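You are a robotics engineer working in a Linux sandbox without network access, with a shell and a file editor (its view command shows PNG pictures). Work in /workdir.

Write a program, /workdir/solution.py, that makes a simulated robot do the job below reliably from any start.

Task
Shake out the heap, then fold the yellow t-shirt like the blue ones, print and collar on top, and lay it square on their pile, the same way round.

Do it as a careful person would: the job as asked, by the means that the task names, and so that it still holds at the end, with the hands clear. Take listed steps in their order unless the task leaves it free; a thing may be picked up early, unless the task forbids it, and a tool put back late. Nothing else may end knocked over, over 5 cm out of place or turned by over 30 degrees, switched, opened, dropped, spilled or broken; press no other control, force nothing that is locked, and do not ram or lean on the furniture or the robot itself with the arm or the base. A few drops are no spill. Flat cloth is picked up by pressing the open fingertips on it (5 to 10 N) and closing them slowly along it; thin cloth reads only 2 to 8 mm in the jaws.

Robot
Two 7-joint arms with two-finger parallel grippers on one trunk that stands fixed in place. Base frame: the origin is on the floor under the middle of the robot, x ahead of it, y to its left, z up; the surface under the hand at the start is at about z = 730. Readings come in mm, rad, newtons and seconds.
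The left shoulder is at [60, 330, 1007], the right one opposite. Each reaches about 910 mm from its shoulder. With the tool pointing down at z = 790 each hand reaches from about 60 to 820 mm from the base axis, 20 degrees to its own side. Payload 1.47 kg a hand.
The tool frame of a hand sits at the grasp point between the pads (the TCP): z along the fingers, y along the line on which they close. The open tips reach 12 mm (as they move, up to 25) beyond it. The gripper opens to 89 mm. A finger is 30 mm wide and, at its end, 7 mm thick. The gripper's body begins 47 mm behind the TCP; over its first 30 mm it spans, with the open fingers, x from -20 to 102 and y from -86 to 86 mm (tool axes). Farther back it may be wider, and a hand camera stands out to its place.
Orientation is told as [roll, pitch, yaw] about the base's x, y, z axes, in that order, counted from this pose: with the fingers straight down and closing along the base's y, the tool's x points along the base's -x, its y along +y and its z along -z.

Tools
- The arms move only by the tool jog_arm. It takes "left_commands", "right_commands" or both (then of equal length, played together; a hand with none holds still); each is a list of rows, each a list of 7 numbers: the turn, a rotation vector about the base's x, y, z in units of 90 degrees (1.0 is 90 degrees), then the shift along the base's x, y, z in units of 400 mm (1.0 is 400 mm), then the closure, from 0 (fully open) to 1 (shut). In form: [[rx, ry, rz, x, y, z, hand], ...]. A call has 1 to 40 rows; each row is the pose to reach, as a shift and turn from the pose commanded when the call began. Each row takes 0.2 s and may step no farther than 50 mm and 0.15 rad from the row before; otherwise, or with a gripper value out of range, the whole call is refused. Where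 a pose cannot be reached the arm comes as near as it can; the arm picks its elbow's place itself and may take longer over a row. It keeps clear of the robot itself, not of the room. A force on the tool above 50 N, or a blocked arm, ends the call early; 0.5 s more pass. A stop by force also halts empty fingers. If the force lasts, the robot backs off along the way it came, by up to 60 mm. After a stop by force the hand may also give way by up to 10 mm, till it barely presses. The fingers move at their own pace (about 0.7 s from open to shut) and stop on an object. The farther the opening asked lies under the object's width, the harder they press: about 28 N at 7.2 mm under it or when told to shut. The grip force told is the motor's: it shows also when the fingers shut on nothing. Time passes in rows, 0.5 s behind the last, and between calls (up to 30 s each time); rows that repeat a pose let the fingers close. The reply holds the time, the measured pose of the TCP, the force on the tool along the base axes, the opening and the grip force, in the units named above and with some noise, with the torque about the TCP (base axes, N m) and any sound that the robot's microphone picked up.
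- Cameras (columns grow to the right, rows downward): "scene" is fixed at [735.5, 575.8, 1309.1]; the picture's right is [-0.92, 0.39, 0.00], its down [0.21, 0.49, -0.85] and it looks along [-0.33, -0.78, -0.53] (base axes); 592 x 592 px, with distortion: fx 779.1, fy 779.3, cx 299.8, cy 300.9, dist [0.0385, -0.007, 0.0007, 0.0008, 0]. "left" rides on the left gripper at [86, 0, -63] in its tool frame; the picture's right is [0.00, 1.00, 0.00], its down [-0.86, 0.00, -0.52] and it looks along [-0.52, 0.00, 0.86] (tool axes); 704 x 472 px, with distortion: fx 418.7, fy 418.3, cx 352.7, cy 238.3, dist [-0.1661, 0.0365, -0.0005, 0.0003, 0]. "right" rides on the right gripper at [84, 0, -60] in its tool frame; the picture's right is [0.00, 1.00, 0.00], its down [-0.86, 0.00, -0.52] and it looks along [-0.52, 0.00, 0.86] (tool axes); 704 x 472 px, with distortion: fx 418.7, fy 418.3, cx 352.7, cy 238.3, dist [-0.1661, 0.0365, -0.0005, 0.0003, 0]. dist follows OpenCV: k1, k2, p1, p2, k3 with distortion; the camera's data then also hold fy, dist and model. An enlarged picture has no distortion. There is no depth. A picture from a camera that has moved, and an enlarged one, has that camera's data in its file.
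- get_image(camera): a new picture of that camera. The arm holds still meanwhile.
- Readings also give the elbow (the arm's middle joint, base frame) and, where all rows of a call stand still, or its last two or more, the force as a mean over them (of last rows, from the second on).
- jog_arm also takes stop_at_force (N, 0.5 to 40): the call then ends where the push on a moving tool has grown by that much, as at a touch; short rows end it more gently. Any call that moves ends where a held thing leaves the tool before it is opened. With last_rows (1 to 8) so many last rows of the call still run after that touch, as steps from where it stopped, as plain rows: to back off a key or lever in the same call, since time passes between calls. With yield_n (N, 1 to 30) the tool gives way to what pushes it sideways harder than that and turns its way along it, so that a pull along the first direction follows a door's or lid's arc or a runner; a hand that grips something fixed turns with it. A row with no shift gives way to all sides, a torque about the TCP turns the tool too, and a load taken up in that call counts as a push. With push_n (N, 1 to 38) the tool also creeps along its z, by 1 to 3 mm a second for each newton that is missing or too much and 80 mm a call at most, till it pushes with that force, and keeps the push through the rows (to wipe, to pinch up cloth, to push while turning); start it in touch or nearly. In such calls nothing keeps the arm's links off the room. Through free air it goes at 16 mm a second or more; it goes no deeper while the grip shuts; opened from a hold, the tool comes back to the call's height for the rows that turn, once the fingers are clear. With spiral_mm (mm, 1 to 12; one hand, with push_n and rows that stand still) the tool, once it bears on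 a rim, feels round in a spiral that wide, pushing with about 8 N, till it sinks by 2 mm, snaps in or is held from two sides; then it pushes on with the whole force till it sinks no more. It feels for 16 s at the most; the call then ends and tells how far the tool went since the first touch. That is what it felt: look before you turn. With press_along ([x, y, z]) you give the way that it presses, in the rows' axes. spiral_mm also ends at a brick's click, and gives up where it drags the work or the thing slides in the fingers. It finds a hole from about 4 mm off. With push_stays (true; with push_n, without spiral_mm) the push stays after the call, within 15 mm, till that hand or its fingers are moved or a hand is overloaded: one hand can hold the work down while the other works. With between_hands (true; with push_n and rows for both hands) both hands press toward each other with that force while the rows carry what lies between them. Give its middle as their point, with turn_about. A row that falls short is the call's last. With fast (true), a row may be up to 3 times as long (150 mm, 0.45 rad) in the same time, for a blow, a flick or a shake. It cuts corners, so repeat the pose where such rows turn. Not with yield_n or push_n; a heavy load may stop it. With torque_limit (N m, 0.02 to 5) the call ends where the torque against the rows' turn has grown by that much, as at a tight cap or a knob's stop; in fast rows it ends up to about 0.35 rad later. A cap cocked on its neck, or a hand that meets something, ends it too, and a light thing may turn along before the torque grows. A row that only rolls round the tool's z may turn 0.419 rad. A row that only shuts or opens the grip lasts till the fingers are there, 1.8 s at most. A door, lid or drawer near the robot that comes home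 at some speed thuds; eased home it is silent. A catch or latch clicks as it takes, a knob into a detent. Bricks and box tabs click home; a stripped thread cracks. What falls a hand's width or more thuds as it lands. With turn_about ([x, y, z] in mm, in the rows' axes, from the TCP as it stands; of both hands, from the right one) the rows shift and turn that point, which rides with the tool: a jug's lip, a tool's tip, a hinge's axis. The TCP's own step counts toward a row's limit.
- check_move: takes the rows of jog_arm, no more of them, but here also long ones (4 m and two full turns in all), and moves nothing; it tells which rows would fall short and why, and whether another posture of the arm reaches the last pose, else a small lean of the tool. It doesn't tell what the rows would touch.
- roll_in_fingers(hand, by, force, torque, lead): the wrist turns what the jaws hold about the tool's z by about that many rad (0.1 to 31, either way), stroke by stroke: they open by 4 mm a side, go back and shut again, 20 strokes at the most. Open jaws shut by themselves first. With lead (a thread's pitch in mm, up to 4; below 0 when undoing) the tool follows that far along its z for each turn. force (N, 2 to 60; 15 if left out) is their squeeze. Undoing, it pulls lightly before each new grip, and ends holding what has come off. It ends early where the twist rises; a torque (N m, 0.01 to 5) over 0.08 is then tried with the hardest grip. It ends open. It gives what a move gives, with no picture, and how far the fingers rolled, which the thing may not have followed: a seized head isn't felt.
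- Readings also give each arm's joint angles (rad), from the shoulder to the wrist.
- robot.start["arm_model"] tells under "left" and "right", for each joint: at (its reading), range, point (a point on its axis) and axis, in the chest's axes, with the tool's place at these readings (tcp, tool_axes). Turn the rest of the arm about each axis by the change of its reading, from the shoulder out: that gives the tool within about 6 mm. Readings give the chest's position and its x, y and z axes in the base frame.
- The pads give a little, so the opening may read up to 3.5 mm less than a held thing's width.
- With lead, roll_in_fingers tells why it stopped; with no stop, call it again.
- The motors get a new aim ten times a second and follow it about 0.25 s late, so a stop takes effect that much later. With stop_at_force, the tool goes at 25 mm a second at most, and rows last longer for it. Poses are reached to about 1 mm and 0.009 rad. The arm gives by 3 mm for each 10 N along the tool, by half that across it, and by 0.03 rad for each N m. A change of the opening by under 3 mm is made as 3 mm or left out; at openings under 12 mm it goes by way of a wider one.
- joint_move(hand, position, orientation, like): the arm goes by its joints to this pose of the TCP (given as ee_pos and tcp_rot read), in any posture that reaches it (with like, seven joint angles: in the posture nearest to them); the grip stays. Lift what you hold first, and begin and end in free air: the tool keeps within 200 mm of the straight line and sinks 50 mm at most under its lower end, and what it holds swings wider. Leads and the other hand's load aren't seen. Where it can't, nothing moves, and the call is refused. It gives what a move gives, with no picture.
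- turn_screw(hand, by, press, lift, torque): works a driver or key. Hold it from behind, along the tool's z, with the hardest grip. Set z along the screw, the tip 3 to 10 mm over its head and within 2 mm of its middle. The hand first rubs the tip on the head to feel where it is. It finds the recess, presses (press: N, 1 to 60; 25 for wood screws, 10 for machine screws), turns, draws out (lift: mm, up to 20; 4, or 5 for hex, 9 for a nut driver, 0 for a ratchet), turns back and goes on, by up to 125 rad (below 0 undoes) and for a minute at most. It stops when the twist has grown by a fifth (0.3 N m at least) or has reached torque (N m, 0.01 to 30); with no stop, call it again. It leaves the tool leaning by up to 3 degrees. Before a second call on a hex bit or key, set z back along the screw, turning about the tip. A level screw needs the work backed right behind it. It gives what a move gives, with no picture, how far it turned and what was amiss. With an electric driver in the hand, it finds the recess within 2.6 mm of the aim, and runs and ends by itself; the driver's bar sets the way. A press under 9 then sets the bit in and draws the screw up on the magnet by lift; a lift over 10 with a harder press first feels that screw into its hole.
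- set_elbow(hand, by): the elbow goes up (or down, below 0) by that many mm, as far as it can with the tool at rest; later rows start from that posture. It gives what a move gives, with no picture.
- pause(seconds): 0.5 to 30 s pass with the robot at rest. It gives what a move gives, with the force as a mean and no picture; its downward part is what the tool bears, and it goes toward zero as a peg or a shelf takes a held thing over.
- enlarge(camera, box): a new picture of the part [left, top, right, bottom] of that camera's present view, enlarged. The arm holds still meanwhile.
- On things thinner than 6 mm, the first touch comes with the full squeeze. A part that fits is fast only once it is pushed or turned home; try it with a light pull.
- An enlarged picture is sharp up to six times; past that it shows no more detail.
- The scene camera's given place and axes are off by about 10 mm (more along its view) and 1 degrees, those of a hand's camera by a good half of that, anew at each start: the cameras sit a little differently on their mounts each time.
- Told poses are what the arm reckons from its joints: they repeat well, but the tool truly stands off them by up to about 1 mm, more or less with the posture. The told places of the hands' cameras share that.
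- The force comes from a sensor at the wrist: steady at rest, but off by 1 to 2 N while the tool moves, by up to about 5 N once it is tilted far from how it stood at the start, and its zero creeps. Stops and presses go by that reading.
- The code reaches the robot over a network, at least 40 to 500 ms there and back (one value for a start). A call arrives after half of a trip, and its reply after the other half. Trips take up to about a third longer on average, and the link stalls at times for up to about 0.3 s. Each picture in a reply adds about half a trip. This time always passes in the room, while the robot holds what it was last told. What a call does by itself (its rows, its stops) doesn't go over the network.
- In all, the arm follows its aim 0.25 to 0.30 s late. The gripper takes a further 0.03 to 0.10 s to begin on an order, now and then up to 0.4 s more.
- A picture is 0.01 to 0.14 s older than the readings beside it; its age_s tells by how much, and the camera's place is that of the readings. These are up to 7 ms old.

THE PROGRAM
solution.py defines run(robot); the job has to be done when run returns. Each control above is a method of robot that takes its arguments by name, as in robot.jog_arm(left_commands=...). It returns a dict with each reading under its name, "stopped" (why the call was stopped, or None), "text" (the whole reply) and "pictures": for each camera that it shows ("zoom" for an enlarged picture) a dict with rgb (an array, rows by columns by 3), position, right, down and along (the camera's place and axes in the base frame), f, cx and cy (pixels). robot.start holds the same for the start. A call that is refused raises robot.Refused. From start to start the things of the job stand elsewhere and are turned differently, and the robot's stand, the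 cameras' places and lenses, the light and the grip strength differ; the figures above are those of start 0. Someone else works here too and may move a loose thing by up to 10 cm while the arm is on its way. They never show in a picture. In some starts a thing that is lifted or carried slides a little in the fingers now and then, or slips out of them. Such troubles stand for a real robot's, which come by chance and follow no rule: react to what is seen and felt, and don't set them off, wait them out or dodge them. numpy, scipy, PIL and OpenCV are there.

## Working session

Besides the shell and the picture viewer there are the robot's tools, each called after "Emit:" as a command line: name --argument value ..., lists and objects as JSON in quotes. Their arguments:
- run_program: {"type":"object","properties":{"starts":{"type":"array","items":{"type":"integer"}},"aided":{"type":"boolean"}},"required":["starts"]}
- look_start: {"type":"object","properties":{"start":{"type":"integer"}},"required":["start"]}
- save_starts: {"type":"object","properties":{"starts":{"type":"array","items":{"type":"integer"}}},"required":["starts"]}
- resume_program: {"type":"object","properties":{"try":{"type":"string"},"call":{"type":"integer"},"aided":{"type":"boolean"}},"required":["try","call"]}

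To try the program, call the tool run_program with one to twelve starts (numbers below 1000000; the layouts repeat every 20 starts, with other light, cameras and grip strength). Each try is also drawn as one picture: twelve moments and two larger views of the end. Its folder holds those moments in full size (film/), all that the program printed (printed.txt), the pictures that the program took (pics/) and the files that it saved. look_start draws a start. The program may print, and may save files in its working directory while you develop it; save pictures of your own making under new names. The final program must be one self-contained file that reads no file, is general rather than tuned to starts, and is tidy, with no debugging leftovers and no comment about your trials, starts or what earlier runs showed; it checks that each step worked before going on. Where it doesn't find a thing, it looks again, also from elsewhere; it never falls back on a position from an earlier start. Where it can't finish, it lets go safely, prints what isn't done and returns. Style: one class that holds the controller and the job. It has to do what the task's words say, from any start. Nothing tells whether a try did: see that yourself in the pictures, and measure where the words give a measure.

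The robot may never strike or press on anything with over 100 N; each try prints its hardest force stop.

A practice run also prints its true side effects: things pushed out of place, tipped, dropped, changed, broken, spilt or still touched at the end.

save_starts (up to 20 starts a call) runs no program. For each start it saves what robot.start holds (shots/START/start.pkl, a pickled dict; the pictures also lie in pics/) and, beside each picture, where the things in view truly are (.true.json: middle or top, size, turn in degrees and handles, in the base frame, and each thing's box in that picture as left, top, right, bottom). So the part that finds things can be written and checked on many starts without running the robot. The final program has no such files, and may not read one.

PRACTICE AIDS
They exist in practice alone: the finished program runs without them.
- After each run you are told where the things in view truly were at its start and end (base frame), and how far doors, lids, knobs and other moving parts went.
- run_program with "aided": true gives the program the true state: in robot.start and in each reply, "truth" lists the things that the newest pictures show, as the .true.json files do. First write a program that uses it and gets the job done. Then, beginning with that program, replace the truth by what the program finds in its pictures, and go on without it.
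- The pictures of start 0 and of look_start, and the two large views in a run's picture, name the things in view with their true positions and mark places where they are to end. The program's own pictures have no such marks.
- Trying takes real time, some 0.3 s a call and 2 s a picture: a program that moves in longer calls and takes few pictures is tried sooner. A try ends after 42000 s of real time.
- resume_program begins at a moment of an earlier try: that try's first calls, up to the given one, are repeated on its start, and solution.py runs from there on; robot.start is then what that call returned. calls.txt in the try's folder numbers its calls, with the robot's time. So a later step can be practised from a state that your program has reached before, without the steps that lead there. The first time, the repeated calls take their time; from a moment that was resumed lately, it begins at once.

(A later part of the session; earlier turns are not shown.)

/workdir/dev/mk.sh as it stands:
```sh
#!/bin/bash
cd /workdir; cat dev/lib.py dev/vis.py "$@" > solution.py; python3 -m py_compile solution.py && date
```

View /workdir/v/a.png

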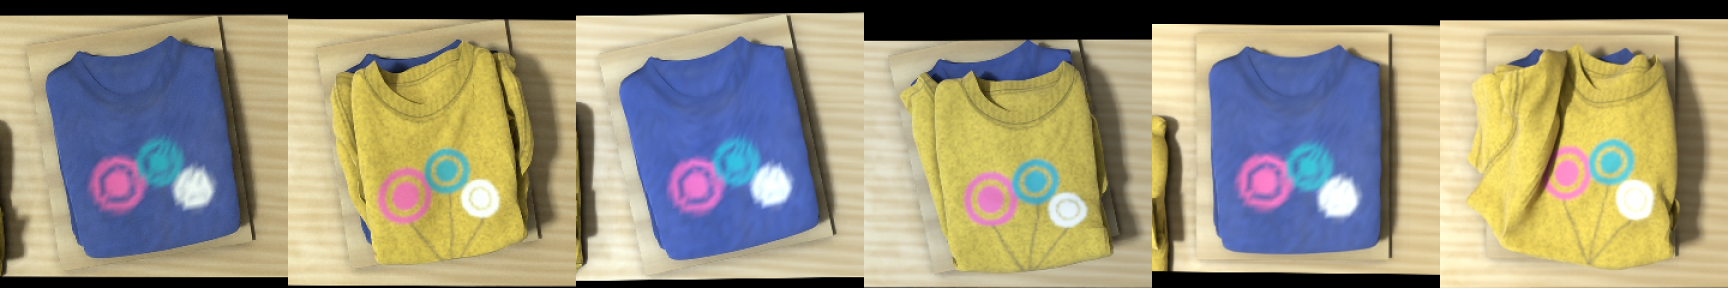

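```bash
cd /workdir/src; wc -l *.py; cat mk.sh; cat a_head.py b_arm.py
```

```text
   63 a_head.py
  142 b_arm.py
  236 c_vision.py
   65 d_shape.py
  510 e_job.py
  123 f_exp.py
   36 x_board.py
   40 x_dry.py
   64 x_trial.py
   31 y_dbg.py
    6 y_keys.py
    4 z_run.py
 1320 total
#!/bin/bash
cd /workdir/src; cat a_head.py b_arm.py c_vision.py d_shape.py e_job.py "$@" > ../solution.py; python3 -m py_compile ../solution.py && date
"""Shakes out a heaped t-shirt, folds it and lays it on the pile of folded ones.

Lengths are in mm and angles in degrees, in the base frame.
A hand's pose is [x, y, z, heading, lean x, lean y]: the place of the shut fingertips, the way
that the hand's camera stands out, and the way that the fingers lean from straight down.
A place on the shirt is [u, v]: u runs from the top of the collar to the hem, v across.
"""
from itertools import combinations, permutations
from types import SimpleNamespace

import cv2
import numpy as np
from scipy import ndimage
from scipy.interpolate import CubicHermiteSpline
from scipy.optimize import least_squares
from scipy.spatial.transform import Rotation

SIDE = {'left': 1, 'right': -1}
SHOULDER = {hand: np.array([60., 330*side, 1007]) for hand, side in SIDE.items()}
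TIP = 24.           # from the TCP to the shut fingertips
WRIST = 271.        # from the fingertips to the wrist's centre
FULL_OPENING = 89.
LEAST_SPAN = 152.   # between two upright hands

MAP_CORNER = np.array([1000., 250.])    # far left corner of the overhead map
MAP_SHAPE = (640, 1120)
PIXEL = 1.25

HALF_SHIRT = [(8, 0), (6, 30), (0, 48), (15, 60), (45, 134), (105, 247), (185, 199), (181, 158), (437, 158)]
SHIRT = np.array(HALF_SHIRT+[(u, -v) for u, v in HALF_SHIRT[:0:-1]], float)
SHIRT_LENGTH, HALF_WIDTH = HALF_SHIRT[-1]


# ---------------------------------------------------------------- plane geometry

def unit(vector):
    return np.asarray(vector, float)/max(np.linalg.norm(vector), 1e-9)


def bearing(vector):
    return np.degrees(np.arctan2(vector[1], vector[0]))


def toward(angle):
    return np.array([np.cos(np.radians(angle)), np.sin(np.radians(angle))])


def wrap(angle):
    return (angle+180) % 360-180


def distance(a, b):
    return np.linalg.norm(np.subtract(a, b), axis=-1)


def to_local(frame, points):
    """Points of the table as seen in a frame [x, y, bearing of its u axis]."""
    return (points-frame[:2])@np.array([toward(frame[2]), toward(frame[2]+90)]).T


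def to_table(frame, points):
    return frame[:2]+np.asarray(points, float)@np.array([toward(frame[2]), toward(frame[2]+90)])


# ---------------------------------------------------------------- poses and reach

def pose_at(place, height, heading=0., lean=0.):
    """A pose whose fingers lean toward the heading, so that the camera is on top."""
    return np.r_[place[:2], height, heading, lean*toward(heading)]


def shifted(pose, shift=(0, 0), rise=0.):
    return pose+np.r_[shift, rise, np.zeros(len(pose)-3)]


def opened(pose, opening):
    return np.r_[pose[:6], opening]


def turn_of(pose):
    tilt = Rotation.from_rotvec([pose[5], -pose[4], 0], degrees=True)
    return tilt*Rotation.from_euler('z', 180+pose[3], degrees=True)


def finger_way(poses):
    lean = np.radians(poses[..., 4:6])
    size = np.linalg.norm(lean, axis=-1, keepdims=True)
    return np.concatenate([lean*np.sinc(size/np.pi), -np.cos(size)], -1)


def tcp_of(pose):
    return pose[:3]-TIP*finger_way(pose)


def view_from(x, y, z, heading=0.):
    """The pose in which a hand's camera looks straight down from that point."""
    pose = pose_at([0, 0], 0, heading, 31)
    pose[:3] = np.array([x, y, z])-turn_of(pose).apply([-85, 0, 61+TIP])
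    return pose


def reachable(hand, poses):
    way = finger_way(poses)
    arm = poses[..., :3]-WRIST*way-SHOULDER[hand]
    along = (arm*way).sum(-1)
    return np.hypot(np.linalg.norm(arm-along[..., None]*way, axis=-1)-76, along) < 618


def within_reach(hand, pose):
    """The pose, leaning away from the shoulder as far as is needed to reach it."""
    arm = pose[:3]-SHOULDER[hand]
    full = unit(arm[:2])*(np.degrees(np.arctan2(np.linalg.norm(arm[:2]), -arm[2]))-20)
    trials = np.tile(pose, (26, 1))
    trials[:, 4:6] += np.linspace(0, 1, 26)[:, None]*(full-pose[4:6])
    good = reachable(hand, trials)
    return trials[good.argmax() if good.any() else -1]


def within_twist(stage):
    """The hands' poses, with their headings cut back to what the wrists can turn."""
    outward = {hand: bearing(pose[:2]-SHOULDER[hand][:2]) for hand, pose in stage.items()}
    return {hand: np.r_[pose[:3], np.clip(pose[3], outward[hand]-148, outward[hand]+148), pose[4:]]
            for hand, pose in stage.items()}


def level_poses(place, height, heading):
    """Poses, ever more leaning, in which both fingertips stand on a level surface at a place."""
    return np.array([pose_at(place+7*toward(heading)*(lean > 0), height+15*np.sin(np.radians(lean)), heading, lean)
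                     for lean in range(0, 49, 6)])


def least_leaning(hand, poses):
    good = reachable(hand, poses)
    return poses[good.argmax() if good.any() else len(poses)//2]


def pinch_options(hand, place, out, height, turn=0.):
    """The poses that can pinch at a place, and their costs.

    The fingers best close square to the direction out. The wrist keeps room for a later turn.
    """
    outward = bearing(place-SHOULDER[hand][:2])
    poses, costs = [], []
    for askew in range(-180, 180, 15):
        heading = outward+wrap(out+askew-outward)
        if abs(heading-outward) <= 135 and abs(heading+turn+20*SIDE[hand]) <= 125:
            for pose in level_poses(place, height, heading):
                poses.append(pose)
                costs.append(min(abs(askew), 180-abs(askew))+np.hypot(*pose[4:])+0.05*abs(heading-outward))
    poses = np.reshape(poses, (-1, 6))
    good = reachable(hand, poses)
    return poses[good], np.array(costs)[good]


def hands_clear(left, right):
    """For all pairs of poses, whether the grippers, their cameras and the arms stay apart."""
    bulk, arms = [], []
    for hand, poses in (('left', left), ('right', right)):
        way = finger_way(poses)
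        out = at_height(toward(poses[:, 3]).T, 0)
        out -= way*(out*way).sum(1)[:, None]
        body = poses[:, :3]-85*way
        bulk.append(np.stack([body, body-90*way, body+85*out/np.linalg.norm(out, axis=1)[:, None]], 1))
        wrist = (poses[:, :3]-WRIST*way)[:, None, :2]
        arms.append(wrist+np.linspace(0, 0.7, 6)[:, None]*(SHOULDER[hand][:2]-wrist))
    radii = np.array([72, 55, 35])
    apart = distance(bulk[0][:, None, :, None], bulk[1][None, :, None]) > radii[:, None]+radii
    return apart.all((2, 3)) & (distance(arms[0][:, None, :, None], arms[1][None, :, None]) > 140).all((2, 3))


def pinch_pair(first, second, height, favour=0.):
    """The best poses for pinching two (place, out) holds, one with each hand, or None.

    The hands will afterwards be turned to stand upright, side by side.
    Favour is the cost of not taking the first hold with the left hand.
    """
    best, least = None, np.inf
    for left, right, extra in ((first, second, 0), (second, first, favour)):
        turn, span = wrap(90-bearing(left[0]-right[0])), max(distance(left[0], right[0])-20, LEAST_SPAN)
        (lefts, left_costs), (rights, right_costs) = (
            pinch_options(hand, *hold, height, turn) for hand, hold in (('left', left), ('right', right)))
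        if abs(turn) <= 115 and len(lefts) and len(rights):
            upright = [np.array([pose_at([500, side*span/2], height, heading+turn) for heading in poses[:, 3]])
                       for side, poses in ((1, lefts), (-1, rights))]
            costs = left_costs[:, None]+right_costs+0.2*abs(turn)+extra
            costs[~(hands_clear(lefts, rights) & hands_clear(*upright))] = np.inf
            i, j = np.unravel_index(costs.argmin(), costs.shape)
            if costs[i, j] < least:
                best, least = {'left': lefts[i], 'right': rights[j]}, costs[i, j]
    return best


def abreast(headings, frame, height, span, lean=0., inward=0.):
    """Poses for two hands that stand on either side of a frame, leaning along it and toward each other."""
    return {hand: np.r_[to_table(frame, [0, side*span/2]), height, frame[2]+headings[hand],
                        lean*toward(frame[2])-side*inward*toward(frame[2]+90)] for hand, side in SIDE.items()}


def in_turn(*stages):
    """Each hand's waypoints, from stages that give a pose for every hand."""
    return {hand: [stage[hand] for stage in stages] for hand in stages[0]}


def moved_along(frame, length):
    return np.r_[to_table(frame, [length, 0]), frame[2]]
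```

```bash
cd /workdir/src; cat e_job.py
```

```text
# ---------------------------------------------------------------- the job

class ShirtFolder:
    """The steps of the job. A step that didn't work raises RuntimeError."""

    TABLE = 730.
    PARK = {'left': pose_at([400, 380], 1050, 70), 'right': pose_at([450, -250], 1100)}
    WORK_VIEWS = [view_from(520, -170, 1450), view_from(600, -400, 1450), view_from(500, -700, 1350)]
    HANG = 420.                             # the line over which the shirt hangs
    SHAKEN = np.array([345., -195, 0])      # where a shake leaves the held edge, and the way the cloth lies
    LAID = np.array([355., -100, -8])       # the same for the hem of the shirt that is to be folded
    MOST_SPREADS, MOST_FOLDS = 18, 3

    def __init__(self, robot):
        self.robot = robot
        self.state = robot.start
        self.opening = dict.fromkeys(SIDE, FULL_OPENING)
        self.mount = np.zeros(6)
        self.wood = None
        self.pile_height = self.TABLE+50
        self.pile = None                    # its rectangle, as last seen
        self.home = None                    # its first frame, while it is away from there
        self.last_held = []
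        self.moves = []                     # how the cloth has been spread so far
        self.left_to_do = 'shaking out, folding and stacking the shirt'

    @staticmethod
    def require(condition, trouble):
        if not condition:
            raise RuntimeError(trouble)

    # ------------------------------------------------------------ moving

    def pose(self, hand):
        turn = Rotation.from_euler('xyz', self.state[hand+'_tcp_rot'])
        way = turn.apply([0, 0, -1])
        lean = np.degrees(np.arccos(min(-way[2], 1)))*unit(way[:2])
        tip = self.state[hand+'_ee_pos']+TIP*way
        heading = (turn_of([0, 0, 0, 0, *lean]).inv()*turn).as_rotvec(degrees=True)[2]
        outward = bearing(tip-SHOULDER[hand])
        return np.r_[tip, outward+wrap(heading-outward), lean]

    def holds(self, hand):
        return self.opening[hand] == 0 and self.state[hand+'_gripper_width'] > 1

    def attempt(self, paths, step=45, **options):
        """Take the hands together through their waypoints: poses, with or without an opening.

        Step is the length of a row, for all waypoints or for each. True if nothing stopped the move.
        """
        count = len(next(iter(paths.values())))
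        steps = np.broadcast_to(step, count)
        rows = {hand: [opened(self.pose(hand), self.opening[hand])] for hand in paths}
        for k in range(count):
            legs = {hand: (rows[hand][-1], within_reach(hand, np.r_[path[k], rows[hand][-1][6]][:7]))
                    for hand, path in paths.items()}
            parts = 1
            for start, end in legs.values():
                tilt, spin = np.radians(distance(start[4:6], end[4:6])), np.radians(end[3]-start[3])
                parts = max(parts, (distance(start[:3], end[:3])+TIP*tilt)/steps[k],
                            np.hypot(tilt, spin)/(0.0027*max(steps[k], 45)))
            for hand, (start, end) in legs.items():
                rows[hand] += [opened(row, end[6]) for row in np.linspace(start, end, int(np.ceil(parts))+1)[1:]]
        if steps.max() > 46:
            options['fast'] = True
        return all(self.send({hand: rows[hand][first:first+40] for hand in rows}, options)
                   for first in range(1, len(rows[hand]), 40))

    def send(self, rows, options):
        commands = {}
        for hand, poses in rows.items():
            now = self.pose(hand)
            commands[hand+'_commands'] = [
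                [*(turn_of(pose)*turn_of(now).inv()).as_rotvec(degrees=True)/90,
                 *(tcp_of(pose)-tcp_of(now))/400, 1-pose[6]/FULL_OPENING] for pose in poses]
        try:
            self.state = self.robot.jog_arm(**commands, **options)
        except self.robot.Refused:
            return False
        for hand, poses in rows.items():
            width = self.state[hand+'_gripper_width']
            if not self.state['stopped']:
                self.opening[hand] = poses[-1][6]
            elif width > 20 or self.opening[hand]:
                self.opening[hand] = min(width, FULL_OPENING)
        return not self.state['stopped'] and all(
            distance(self.pose(hand)[:3], poses[-1][:3]) < 20 for hand, poses in rows.items())

    def move(self, paths, step=45, **options):
        self.require(self.attempt(paths, step, **options), 'a move was stopped')

    def carry(self, paths, step=45):
        self.move(paths, step)
        self.require(all(map(self.holds, paths)), 'the cloth slipped from the fingers')

    def unwind(self, hand):
        """Park a hand with its joints in the middle of their ranges."""
        pose = self.PARK[hand]
        try:
            self.state = self.robot.joint_move(
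                hand=hand, position=list(tcp_of(pose)), orientation=list(turn_of(pose).as_euler('xyz')),
                like=[0.1, -0.3, 0, 2.0, 0, 1.3, np.radians(pose[3])])
        except self.robot.Refused:
            self.attempt({hand: [pose, pose]}, 100)

    def retire(self, right):
        """Park the left hand and take the right one, open, to a pose."""
        paths = {}
        for hand, goal in (('left', self.PARK['left']), ('right', right)):
            raised = self.pose(hand)
            raised[2] = max(raised[2], self.TABLE+170)
            aside = shifted(raised, [0, SIDE[hand]*max(150-SIDE[hand]*raised[1], 0)])
            paths[hand] = [raised, aside, opened(goal, FULL_OPENING), goal, goal]
        stopped = not self.attempt(paths, 140)
        twisted = [hand for hand in SIDE if stopped or np.abs(self.state[hand+'_joint angles'])[[0, 2]].max() > 1.5]
        for hand in sorted(twisted, key=lambda hand: self.pose(hand)[0]):
            self.unwind(hand)
        if twisted:
            self.move({hand: path[2:] for hand, path in paths.items()}, 100)

    def pinch(self, poses, opening=32):
        """Press the open fingertips on the cloth and shut them."""
        self.move({hand: [opened(shifted(pose, rise=140), opening)]+2*[shifted(pose, rise=45)]
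                   for hand, pose in poses.items()}, 120)
        self.carry({hand: [shifted(pose, rise=8), pose, pose, opened(pose, opening/2), opened(pose, 0), shifted(pose, rise=8)]
                    for hand, pose in poses.items()}, 20)

    def let_go(self, poses, opening=32):
        self.move({hand: [opened(pose, opening), shifted(pose, rise=40), shifted(pose, rise=80)] for hand, pose in poses.items()})

    def put_down(self):
        """Lay down whatever the hands still hold, and let go."""
        for hand in filter(self.holds, SIDE):
            pose = self.pose(hand)
            if pose[2] > self.TABLE+250:
                pose[:2] = self.HANG-35, np.clip(pose[1], -440, 50)
            pose[2] = min(pose[2], self.TABLE+(15 if pose[1] > -450 and self.home is None else 90))
            self.attempt({hand: [pose, pose]}, 80)
        self.attempt({hand: [opened(self.pose(hand), 45), shifted(self.pose(hand), rise=50)] for hand in SIDE})
        self.last_held = []

    # ------------------------------------------------------------ looking

    def picture(self, box=None):
        if box is None:
            return remount(self.robot.get_image(camera='right')['pictures']['right'], self.mount)
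        return remount(self.robot.enlarge(camera='right', box=box)['pictures']['zoom'], self.mount)

    def get_ready(self):
        """Free the wrists, and learn how the right hand's camera sits."""
        for hand in SIDE:
            self.unwind(hand)
        pictures = []
        for view in ((500, -620, 1150), (500, -700, 1230, -75), (500, -430, 1400), (520, -170, 1230, 65)):
            self.move({'right': 2*[view_from(*view)]}, 100)
            pictures.append(self.picture())
        self.mount = mounting_error(pictures, self.TABLE)

    def look(self, colour, height, views):
        """The cloth of that colour, seen closely from the first of the views that shows it."""
        for view in views:
            self.retire(view)
            picture = self.picture()
            top = overhead(picture, height)
            self.wood = table_colour(top)
            cloth = find_cloth(top, self.wood, colour)
            if cloth:
                spots = project(picture, at_height(cloth.edge, height))
                last = np.tile(picture['rgb'].shape[1::-1], 2)-1
                picture = self.picture(np.clip(np.r_[spots.min(0)-20, spots.max(0)+20], 0, last).astype(int).tolist())
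                cloth = find_cloth(overhead(picture, height), self.wood, colour)
            if cloth:
                cloth.picture = picture
                return cloth
        raise RuntimeError(f'no {colour} cloth is in sight')

    def look_at_work(self, thickness=5):
        return self.look('yellow', self.TABLE+thickness, self.WORK_VIEWS)

    def front_faces_away(self, middle):
        """Whether the fixed camera sees the print on the far side of the shirt that hangs at that point."""
        picture = self.robot.get_image(camera='scene')['pictures']['scene']
        masks = colour_masks(picture['rgb'], table_colour(overhead(picture, self.TABLE)))
        among_yellow = cv2.morphologyEx(masks.yellow.astype(np.uint8), cv2.MORPH_CLOSE, np.ones((61, 61), np.uint8))
        spots = np.argwhere((masks.pink | masks.teal) & (among_yellow > 0))[:, ::-1]
        return (distance(spots, project(picture, middle)) < 120).sum() > 40

    def find_pile(self, near):
        """The pile's rectangle, with u pointing to the collar, from straight above."""
        views = [view_from(*near[:2], 1350), view_from(500, -450, 1400), view_from(600, -800, 1300)]
        middle = self.look('blue', self.pile_height, views).points.mean(0)
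        cloth = self.look('blue', self.pile_height-4, [view_from(*middle-[20, 0], 1200)])
        self.require(len(cloth.pink) > 50, "the pile's print is not in sight")
        pile = max((read_box(cloth, heading) for heading in (0, 90)), key=lambda box: box.size[0])
        pile.frame[2] = wrap(pile.frame[2]+180*(to_local(pile.frame, cloth.printed.mean(0))[0] > 0))
        along = to_local(pile.frame, cloth.edge)[:, 0]
        pile.frame, pile.size[0] = moved_along(pile.frame, (along.min()+along.max())/2), np.ptp(along)
        pile.cloth, pile.emblem = cloth, to_local(pile.frame, cloth.pink.mean(0))
        return pile

    def measure_pile(self):
        """Find the pile, and its height from two views of its print."""
        above = self.find_pile([500, -700]).cloth
        aside = self.look('blue', self.pile_height-4, [view_from(*above.points.mean(0)+[-40, 160], 1200)])
        self.require(len(aside.pink) > 50, "the pile's print is not in sight")
        sights = []
        for cloth in (above, aside):
            ray = at_height(cloth.pink.mean(0), self.pile_height-4)-cloth.picture['position']
            sights += [cloth.picture, ray[None]@camera_axes(cloth.picture).T]
        self.pile_height += crossing_height(*sights, self.pile_height-4)[0][0]
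        self.pile = self.find_pile(above.points.mean(0))

    # ------------------------------------------------------------ shaking out

    def on_table(self, tip):
        return tip[0] > 285 and tip[1] < 118

    def drag_in(self, cloth):
        """Lift the cloth by one tip and draw it out along the middle of the table."""
        tips = [corner.tip for corner in sorted(find_corners(cloth), key=lambda corner: corner.fill)]
        for tip in tips+[cloth.edge[distance(cloth.edge, [500, -200]).argmin()]]:
            poses, costs = pinch_options('right', *hold_at(cloth, tip, 24), self.TABLE)
            if self.on_table(tip) and len(poses):
                self.pinch({'right': poses[costs.argmin()]}, 44)
                high, end = pose_at([560, -20], self.TABLE+570, 20, 50), pose_at([420, -400], self.TABLE+12, -70)
                self.carry({'right': [high, high, end, end]}, 100)
                self.last_held = []
                return self.let_go({'right': end})
        raise RuntimeError('the shirt is out of reach')

    def hang_up(self, poses, middle, opening):
        """Pinch, and lift the cloth clear with the hands side by side. Gives their headings and their span."""
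        self.pinch(poses, opening)
        line = poses['left'][:2]-poses['right'][:2]
        span, turn = max(np.linalg.norm(line), LEAST_SPAN), wrap(90-bearing(line))
        headings = {hand: poses[hand][3]+turn for hand in SIDE}
        frame = np.array([self.HANG, middle, 0])
        halfway = abreast(headings, (frame+np.r_[poses['right'][:2]+line/2, -turn])/2, self.TABLE+280, span)
        for hand in SIDE:
            halfway[hand][4:] = poses[hand][4:]/2
        self.carry(in_turn(halfway, abreast(headings, frame, self.TABLE+490, span, 25)), 100)
        return headings, span

    def fling(self, headings, span, end, lead_in):
        """Swing the hanging cloth out, and draw it back over the table till the held edge is at the end frame.

        The lead-in comes first, as stages of (way ahead of the end, height, lean).
        """
        swing = lead_in+[(425, 520, 55), (375, 310, 40), (215, 100, 15)]
        stages = [abreast(headings, moved_along(end, ahead), self.TABLE+height, span, lean) for ahead, height, lean in swing]
        stages += 2*[abreast(headings, end, self.TABLE+10, span-6)]
        stages = [within_twist(stage) for stage in stages]
        self.carry(in_turn(*stages), len(swing)*[149]+[65, 65])
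        self.let_go(stages[-1])
        self.last_held = [pose[:2] for pose in stages[-1].values()]

    def shake(self, poses):
        """Lift the cloth by two tips, pull it taut, shake it and fling it out."""
        middle = self.SHAKEN[1]
        headings, span = self.hang_up(poses, middle, 42)
        wide = abreast(headings, np.array([self.HANG, middle, 0]), self.TABLE+490, min(span+200, 520), 25)
        self.attempt(in_turn(wide), 10, stop_at_force=3.5)
        self.require(all(map(self.holds, SIDE)), 'the cloth slipped from the fingers')
        span = max(self.pose('left')[1]-self.pose('right')[1]-12, LEAST_SPAN)
        shaking = [(135+60*way, 500+35*way, 25) for way in (1, 1, -1, -1, 1, 1, -1)]
        self.fling(headings, span, self.SHAKEN, shaking+[(55, 490, 25)])
        return 'shaken'

    def lay_by_hem(self, poses, cloth):
        """Lift the shirt by its hem and lay it face up: with the collar far, or else ready for a change of hands.

        The wrists turn the pinched corners to point away from the shirt as it will lie, or the hem would roll up.
        """
        line = poses['left'][:2]-poses['right'][:2]
        body_ahead = (cloth.points.mean(0)-poses['right'][:2])@toward(bearing(line)-90) > 0
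        headings, span = self.hang_up(poses, self.LAID[1], 32)
        span = np.clip(span+22, 280, 302)
        hanging = np.array([self.HANG, self.LAID[1], 0])
        self.carry(in_turn(*2*[abreast(headings, hanging, self.TABLE+490, span, 25)]))
        if self.moves[-1] == 'turned' or self.front_faces_away([*hanging[:2], self.TABLE+220]):
            headings = {hand: headings[hand]+90*side*(not body_ahead) for hand, side in SIDE.items()}
            self.fling(headings, span, self.LAID, 3*[(55, 490, 25)])
            return 'laid'
        headings = {hand: headings[hand]-90*side*body_ahead for hand, side in SIDE.items()}
        stages = []
        for y, height, turn in ((-200, 470, 30), (-300, 400, 60), (-140, 170, 75), (0, 10, 80), (0, 10, 80)):
            stages.append(within_twist(abreast(headings, np.array([520, y, turn]), self.TABLE+height, span-6)))
        self.carry(in_turn(*stages), 80)
        self.let_go(stages[-1])
        self.last_held = [pose[:2] for pose in stages[-1].values()]
        return 'turned'

    def open_further(self, cloth):
        """Make the move that promises most toward a flat shirt, and tell which it was."""
        recent = self.moves[-3:]
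        stuck = len(recent) == 3 and set(recent) <= {'laid', 'turned'} and recent.count('laid') > 1+('turned' in recent)
        choices = spreading_holds(cloth, self.last_held, recent[-1:] in (['laid'], ['turned']))
        for a, b, whole_hem in choices[recent.count('failed')//2:][:5]:
            whole_hem = whole_hem and 'shaken' in self.moves and not stuck
            body_beyond = (cloth.points.mean(0)-b)@toward(bearing(a-b)-90) > 0
            if body_beyond != (len(cloth.printed) > 60):
                a, b = b, a
            holds = [hold_at(cloth, tip, 16 if whole_hem else 24) for tip in (a, b)]
            poses = self.on_table(a) and self.on_table(b) and pinch_pair(*holds, self.TABLE, 200*whole_hem)
            if poses:
                return self.lay_by_hem(poses, cloth) if whole_hem else self.shake(poses)
        self.drag_in(cloth)
        return 'dragged'

    def lay_flat(self):
        """Shake the shirt out till it lies flat and face up, with its collar far. Gives the cloth and its frame."""
        while True:
            cloth = self.look_at_work()
            frame = read_shirt(cloth)
            if (frame is not None and len(cloth.printed) > 60 and abs(wrap(frame[2]-180-self.LAID[2])) < 14
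                    and distance(to_table(frame, [SHIRT_LENGTH, 0]), self.LAID[:2]) < 60):
                return cloth, frame
            self.require(len(self.moves) < self.MOST_SPREADS, "the shirt doesn't come to lie flat")
            try:
                self.moves.append(self.open_further(cloth))
            except RuntimeError:
                self.moves.append('failed')
                self.put_down()

    # ------------------------------------------------------------ folding

    LIFT = (105, 100, 10)
    NARROWER = (2, 14)
    SWEEP = 0
    GRIP = 40
    BACK = 20

    def fold_side(self, frame, side, shoulder, hem):
        """Raise the crease between two places till the side hangs free, and lay it back with the side underneath."""
        heading, outward = wrap(frame[2]-180), side*toward(frame[2]+90)
        poses = {hand: least_leaning(hand, level_poses(to_table(frame, place), self.TABLE, heading)[2:])
                 for hand, place in (('right', shoulder), ('left', hem))}
        self.pinch(poses)
        height, inward, stretch = self.LIFT
        apart = {hand: -side*stretch/2*toward(heading) for hand, side in SIDE.items()}
        self.carry({hand: [shifted(pose, apart[hand]-inward*outward, height)] for hand, pose in poses.items()}, 40)
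        ends = {hand: shifted(pose, apart[hand]-16*outward, 10) for hand, pose in poses.items()}
        self.carry(in_turn(ends, ends), 30)
        swept = {hand: shifted(pose, self.SWEEP*outward, 6) for hand, pose in ends.items()}
        self.move({hand: [opened(ends[hand], 28), swept[hand], shifted(swept[hand], rise=40), shifted(swept[hand], rise=80)]
                   for hand in SIDE})

    def fold_sides(self, cloth, frame):
        """Fold both sides under, each with its sleeve; toward the hem a little farther."""
        local = to_local(frame, cloth.edge)
        low, high = np.median(extents(local, 1, [340, 355, 370]), axis=1)
        shoulders, waist = self.pile.size[1]-np.array(self.NARROWER)
        for side in (-1, 1):
            across = side*shoulders/2, (low+high)/2+side*waist/2*(high-low)/(2*HALF_WIDTH)
            top, bottom = extents(local, 0, across)
            creases = [top[0]+20, across[0]], [bottom[1]-26, across[1]]
            self.fold_side(frame, side, *creases)
            cloth = self.look_at_work(8)
            self.require(cloth.area > 55000 and (side*to_local(frame, cloth.edge)[:, 1]).max() < shoulders/2+30,
                         "a side didn't fold under")
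        strip = read_box(cloth, wrap(frame[2]-180))
        self.require(strip.size[0] > 365 and abs(strip.size[1]-self.pile.size[1]) < 30 and strip.sticking_out < 22,
                     "the sides aren't folded straight")
        return cloth, strip

    # ------------------------------------------------------------ stacking

    def slide_board(self, start, goal):
        """Slide the board under the pile from one frame to another, with two fingertips on its edge."""
        side = np.sign(start[1]-goal[1])
        ways = [distance(start[:2], goal[:2])*toward(frame[2]-90*side) for frame in (start, goal)]
        course = CubicHermiteSpline([0, 1], [start[:2], goal[:2]], ways)
        path = []
        for part, gap in [(0, 60)]+[(part, 34) for part in np.linspace(0, 1, 9)]:
            behind = bearing(course(part, 1))+180*side
            place = course(part)+(self.pile.size[1]/2+gap)*toward(behind)
            path.append(least_leaning('right', level_poses(place, self.TABLE-3, behind)))
        self.move({'right': [opened(shifted(path[0], rise=170), 70)]+2*[shifted(path[0], rise=80)]}, 100)
        self.attempt({'right': [shifted(path[0], rise=3)]}, 20, stop_at_force=8)
        if self.pose('right')[2] < path[0][2]+9:
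            away = shifted(path[-1], 20*toward(goal[2]+90*side), 5)
            self.move({'right': [*path, path[-1], away, shifted(away, rise=90)]}, [10, 10]+10*[20]+[45])

    def fetch_pile(self, cloth):
        """Bring the pile, on its board, beside the cloth, where both hands reach it."""
        self.pile = self.find_pile(self.pile.frame)
        self.home = self.pile.frame
        turn = np.clip(-self.home[2]/2, 0, 12)
        beside = cloth.edge[cloth.edge[:, 0] < 600, 1].min()
        goal = np.array([450, beside-self.pile.size[1]/2-45-1.7*turn, turn])
        for _ in range(3):
            self.slide_board(self.pile.frame, goal)
            self.pile = self.find_pile(goal)
            if self.pile.frame[1] > goal[1]-50:
                return
        raise RuntimeError("the pile's board doesn't slide")

    def return_pile(self, colour):
        """Slide the board back to where it stood. The colour is that of the shirt on top."""
        for _ in range(3):
            self.slide_board(self.pile.frame, self.home)
            top = self.look(colour, self.pile_height+5, [view_from(*self.home[:2]+[0, 100], 1350), *self.WORK_VIEWS])
            self.pile.frame = read_box(top, self.home[2]).frame
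            if abs(self.pile.frame[1]-self.home[1]) < 35:
                self.home = None
                return
        raise RuntimeError("the pile's board isn't back in its place")

    def lay_on_pile(self, grip, height, width, offset=(0, 0)):
        """Lift the shirt by its middle, so that it hangs folded in half, and draw it onto the pile, collar first."""
        headings, span = {hand: 90*side for hand, side in SIDE.items()}, np.clip(width-50, 112, 140)
        self.pinch(abreast(headings, grip, height+3, span, 0, 12), self.GRIP)
        length = self.pile.size[0]

        def over(frame, along, above, lean):
            return abreast(headings, moved_along(frame, along), self.pile_height+above, span+4, lean, 12)

        pile = np.r_[to_table(self.pile.frame, offset), self.pile.frame[2]]
        self.carry(in_turn(over(grip, 0, 80, 0), over(grip, 0, length+30, 20)), 40)
        self.carry(in_turn(*3*[over(pile, length/2+15, length+30, 35)]), 40)
        end = over(pile, self.BACK-length/2, 14, 0)
        self.carry(in_turn(over(pile, length/2+10, length-25, 35), end, end), 30)
        self.let_go(end, 30)

    def inspect(self):
        """The rectangle of the shirt on the pile, with whether it is neat and how far its edges miss the pile's."""
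        pile = self.pile
        cloth = self.look('yellow', self.pile_height+10, [view_from(*pile.frame[:2]-[20, 0], 1300), *self.WORK_VIEWS])
        packet = read_box(cloth, pile.frame[2])
        corners = np.array([[1, 1], [1, -1], [-1, 1], [-1, -1]])/2
        packet.miss = np.abs(to_local(pile.frame, to_table(packet.frame, corners*packet.size))-corners*pile.size).max()
        packet.neat = (np.abs(packet.size-pile.size-4).max() < 22 and packet.sticking_out < 14 and packet.fill > 0.87
                       and len(cloth.pink) > 0.7*len(pile.cloth.pink)
                       and distance(to_local(packet.frame, cloth.pink.mean(0)), pile.emblem) < 30)
        return packet

    def stack(self, cloth, strip):
        """Fold the strip in half onto the pile, and lay it anew while it isn't square with it."""
        self.fetch_pile(cloth)
        cloth = self.look_at_work(8)
        strip = read_box(cloth, strip.frame[2])
        local = to_local(strip.frame, cloth.edge)
        middle = local[:, 0].max()-self.pile.size[0]-8
        low, high = np.median(extents(local, 1, middle+np.array([-15, 0, 15])), axis=1)
        self.require(140 < high-low < 220, 'the folded sides have come open')
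        self.lay_on_pile(np.r_[to_table(strip.frame, [middle, (low+high)/2]), strip.frame[2]], self.TABLE, high-low)
        packet = self.inspect()
        offset = np.zeros(2)
        for _ in range(2):
            if packet.neat and 19 < packet.miss < 50:
                offset -= 0.7*to_local(self.pile.frame, packet.frame[:2])
                self.lay_on_pile(moved_along(packet.frame, 18-packet.size[0]/2), self.pile_height, packet.size[1]-10, offset)
                packet = self.inspect()
        self.require(packet.neat and packet.miss < 22, "the shirt doesn't lie neat and square on the pile")

    def clear_pile(self):
        """Lift the shirt off the pile and its board, and slide them back."""
        cloth = self.look_at_work(25)
        if np.abs(to_local(self.pile.frame, cloth.points)).max(1).min() < 130:
            place = cloth.points[distance(cloth.points, cloth.points.mean(0)).argmin()]
            down = least_leaning('right', level_poses(place, self.TABLE, 0))
            self.move({'right': [opened(shifted(down, rise=200), 44)]+2*[shifted(down, rise=105)]}, 100)
            self.attempt({'right': [down]}, 20, stop_at_force=5)
            down = self.pose('right')
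            self.carry({'right': [opened(down, 22), opened(down, 0), shifted(down, rise=20)]})
            high, end = pose_at(place, self.TABLE+520), pose_at([520, -20], self.TABLE+60)
            self.carry({'right': [high, pose_at([520, -100], self.TABLE+520), end, end]}, 80)
            self.let_go({'right': end})
        self.last_held = []
        self.pile = self.find_pile(self.pile.frame)
        self.return_pile('blue')

    # ------------------------------------------------------------ the whole job

    def fold_and_stack(self):
        """Shake, fold and stack; a fold that goes wrong is shaken out and begun anew."""
        for folds in range(1, self.MOST_FOLDS+1):
            self.left_to_do = 'shaking out, folding and stacking the shirt'
            flat = self.lay_flat()
            try:
                self.left_to_do = 'folding the shirt and stacking it neatly'
                return self.stack(*self.fold_sides(*flat))
            except RuntimeError:
                if folds == self.MOST_FOLDS or len(self.moves) > self.MOST_SPREADS-3:
                    raise
            self.put_down()
            if self.home is not None:
                self.clear_pile()

    def give_up(self, trouble):
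        print(f'Not done: {self.left_to_do}, because {trouble}.')
        self.put_down()
        try:
            if self.home is not None:
                self.slide_board(self.pile.frame, self.home)
            self.retire(self.PARK['right'])
        except RuntimeError as more:
            print(f'Not done: tidying up, because {more}.')

    def run(self):
        try:
            self.get_ready()
            self.measure_pile()
            self.fold_and_stack()
            self.left_to_do = 'putting the pile back in its place'
            self.return_pile('yellow')
            self.retire(self.PARK['right'])
        except RuntimeError as trouble:
            self.give_up(trouble)
```

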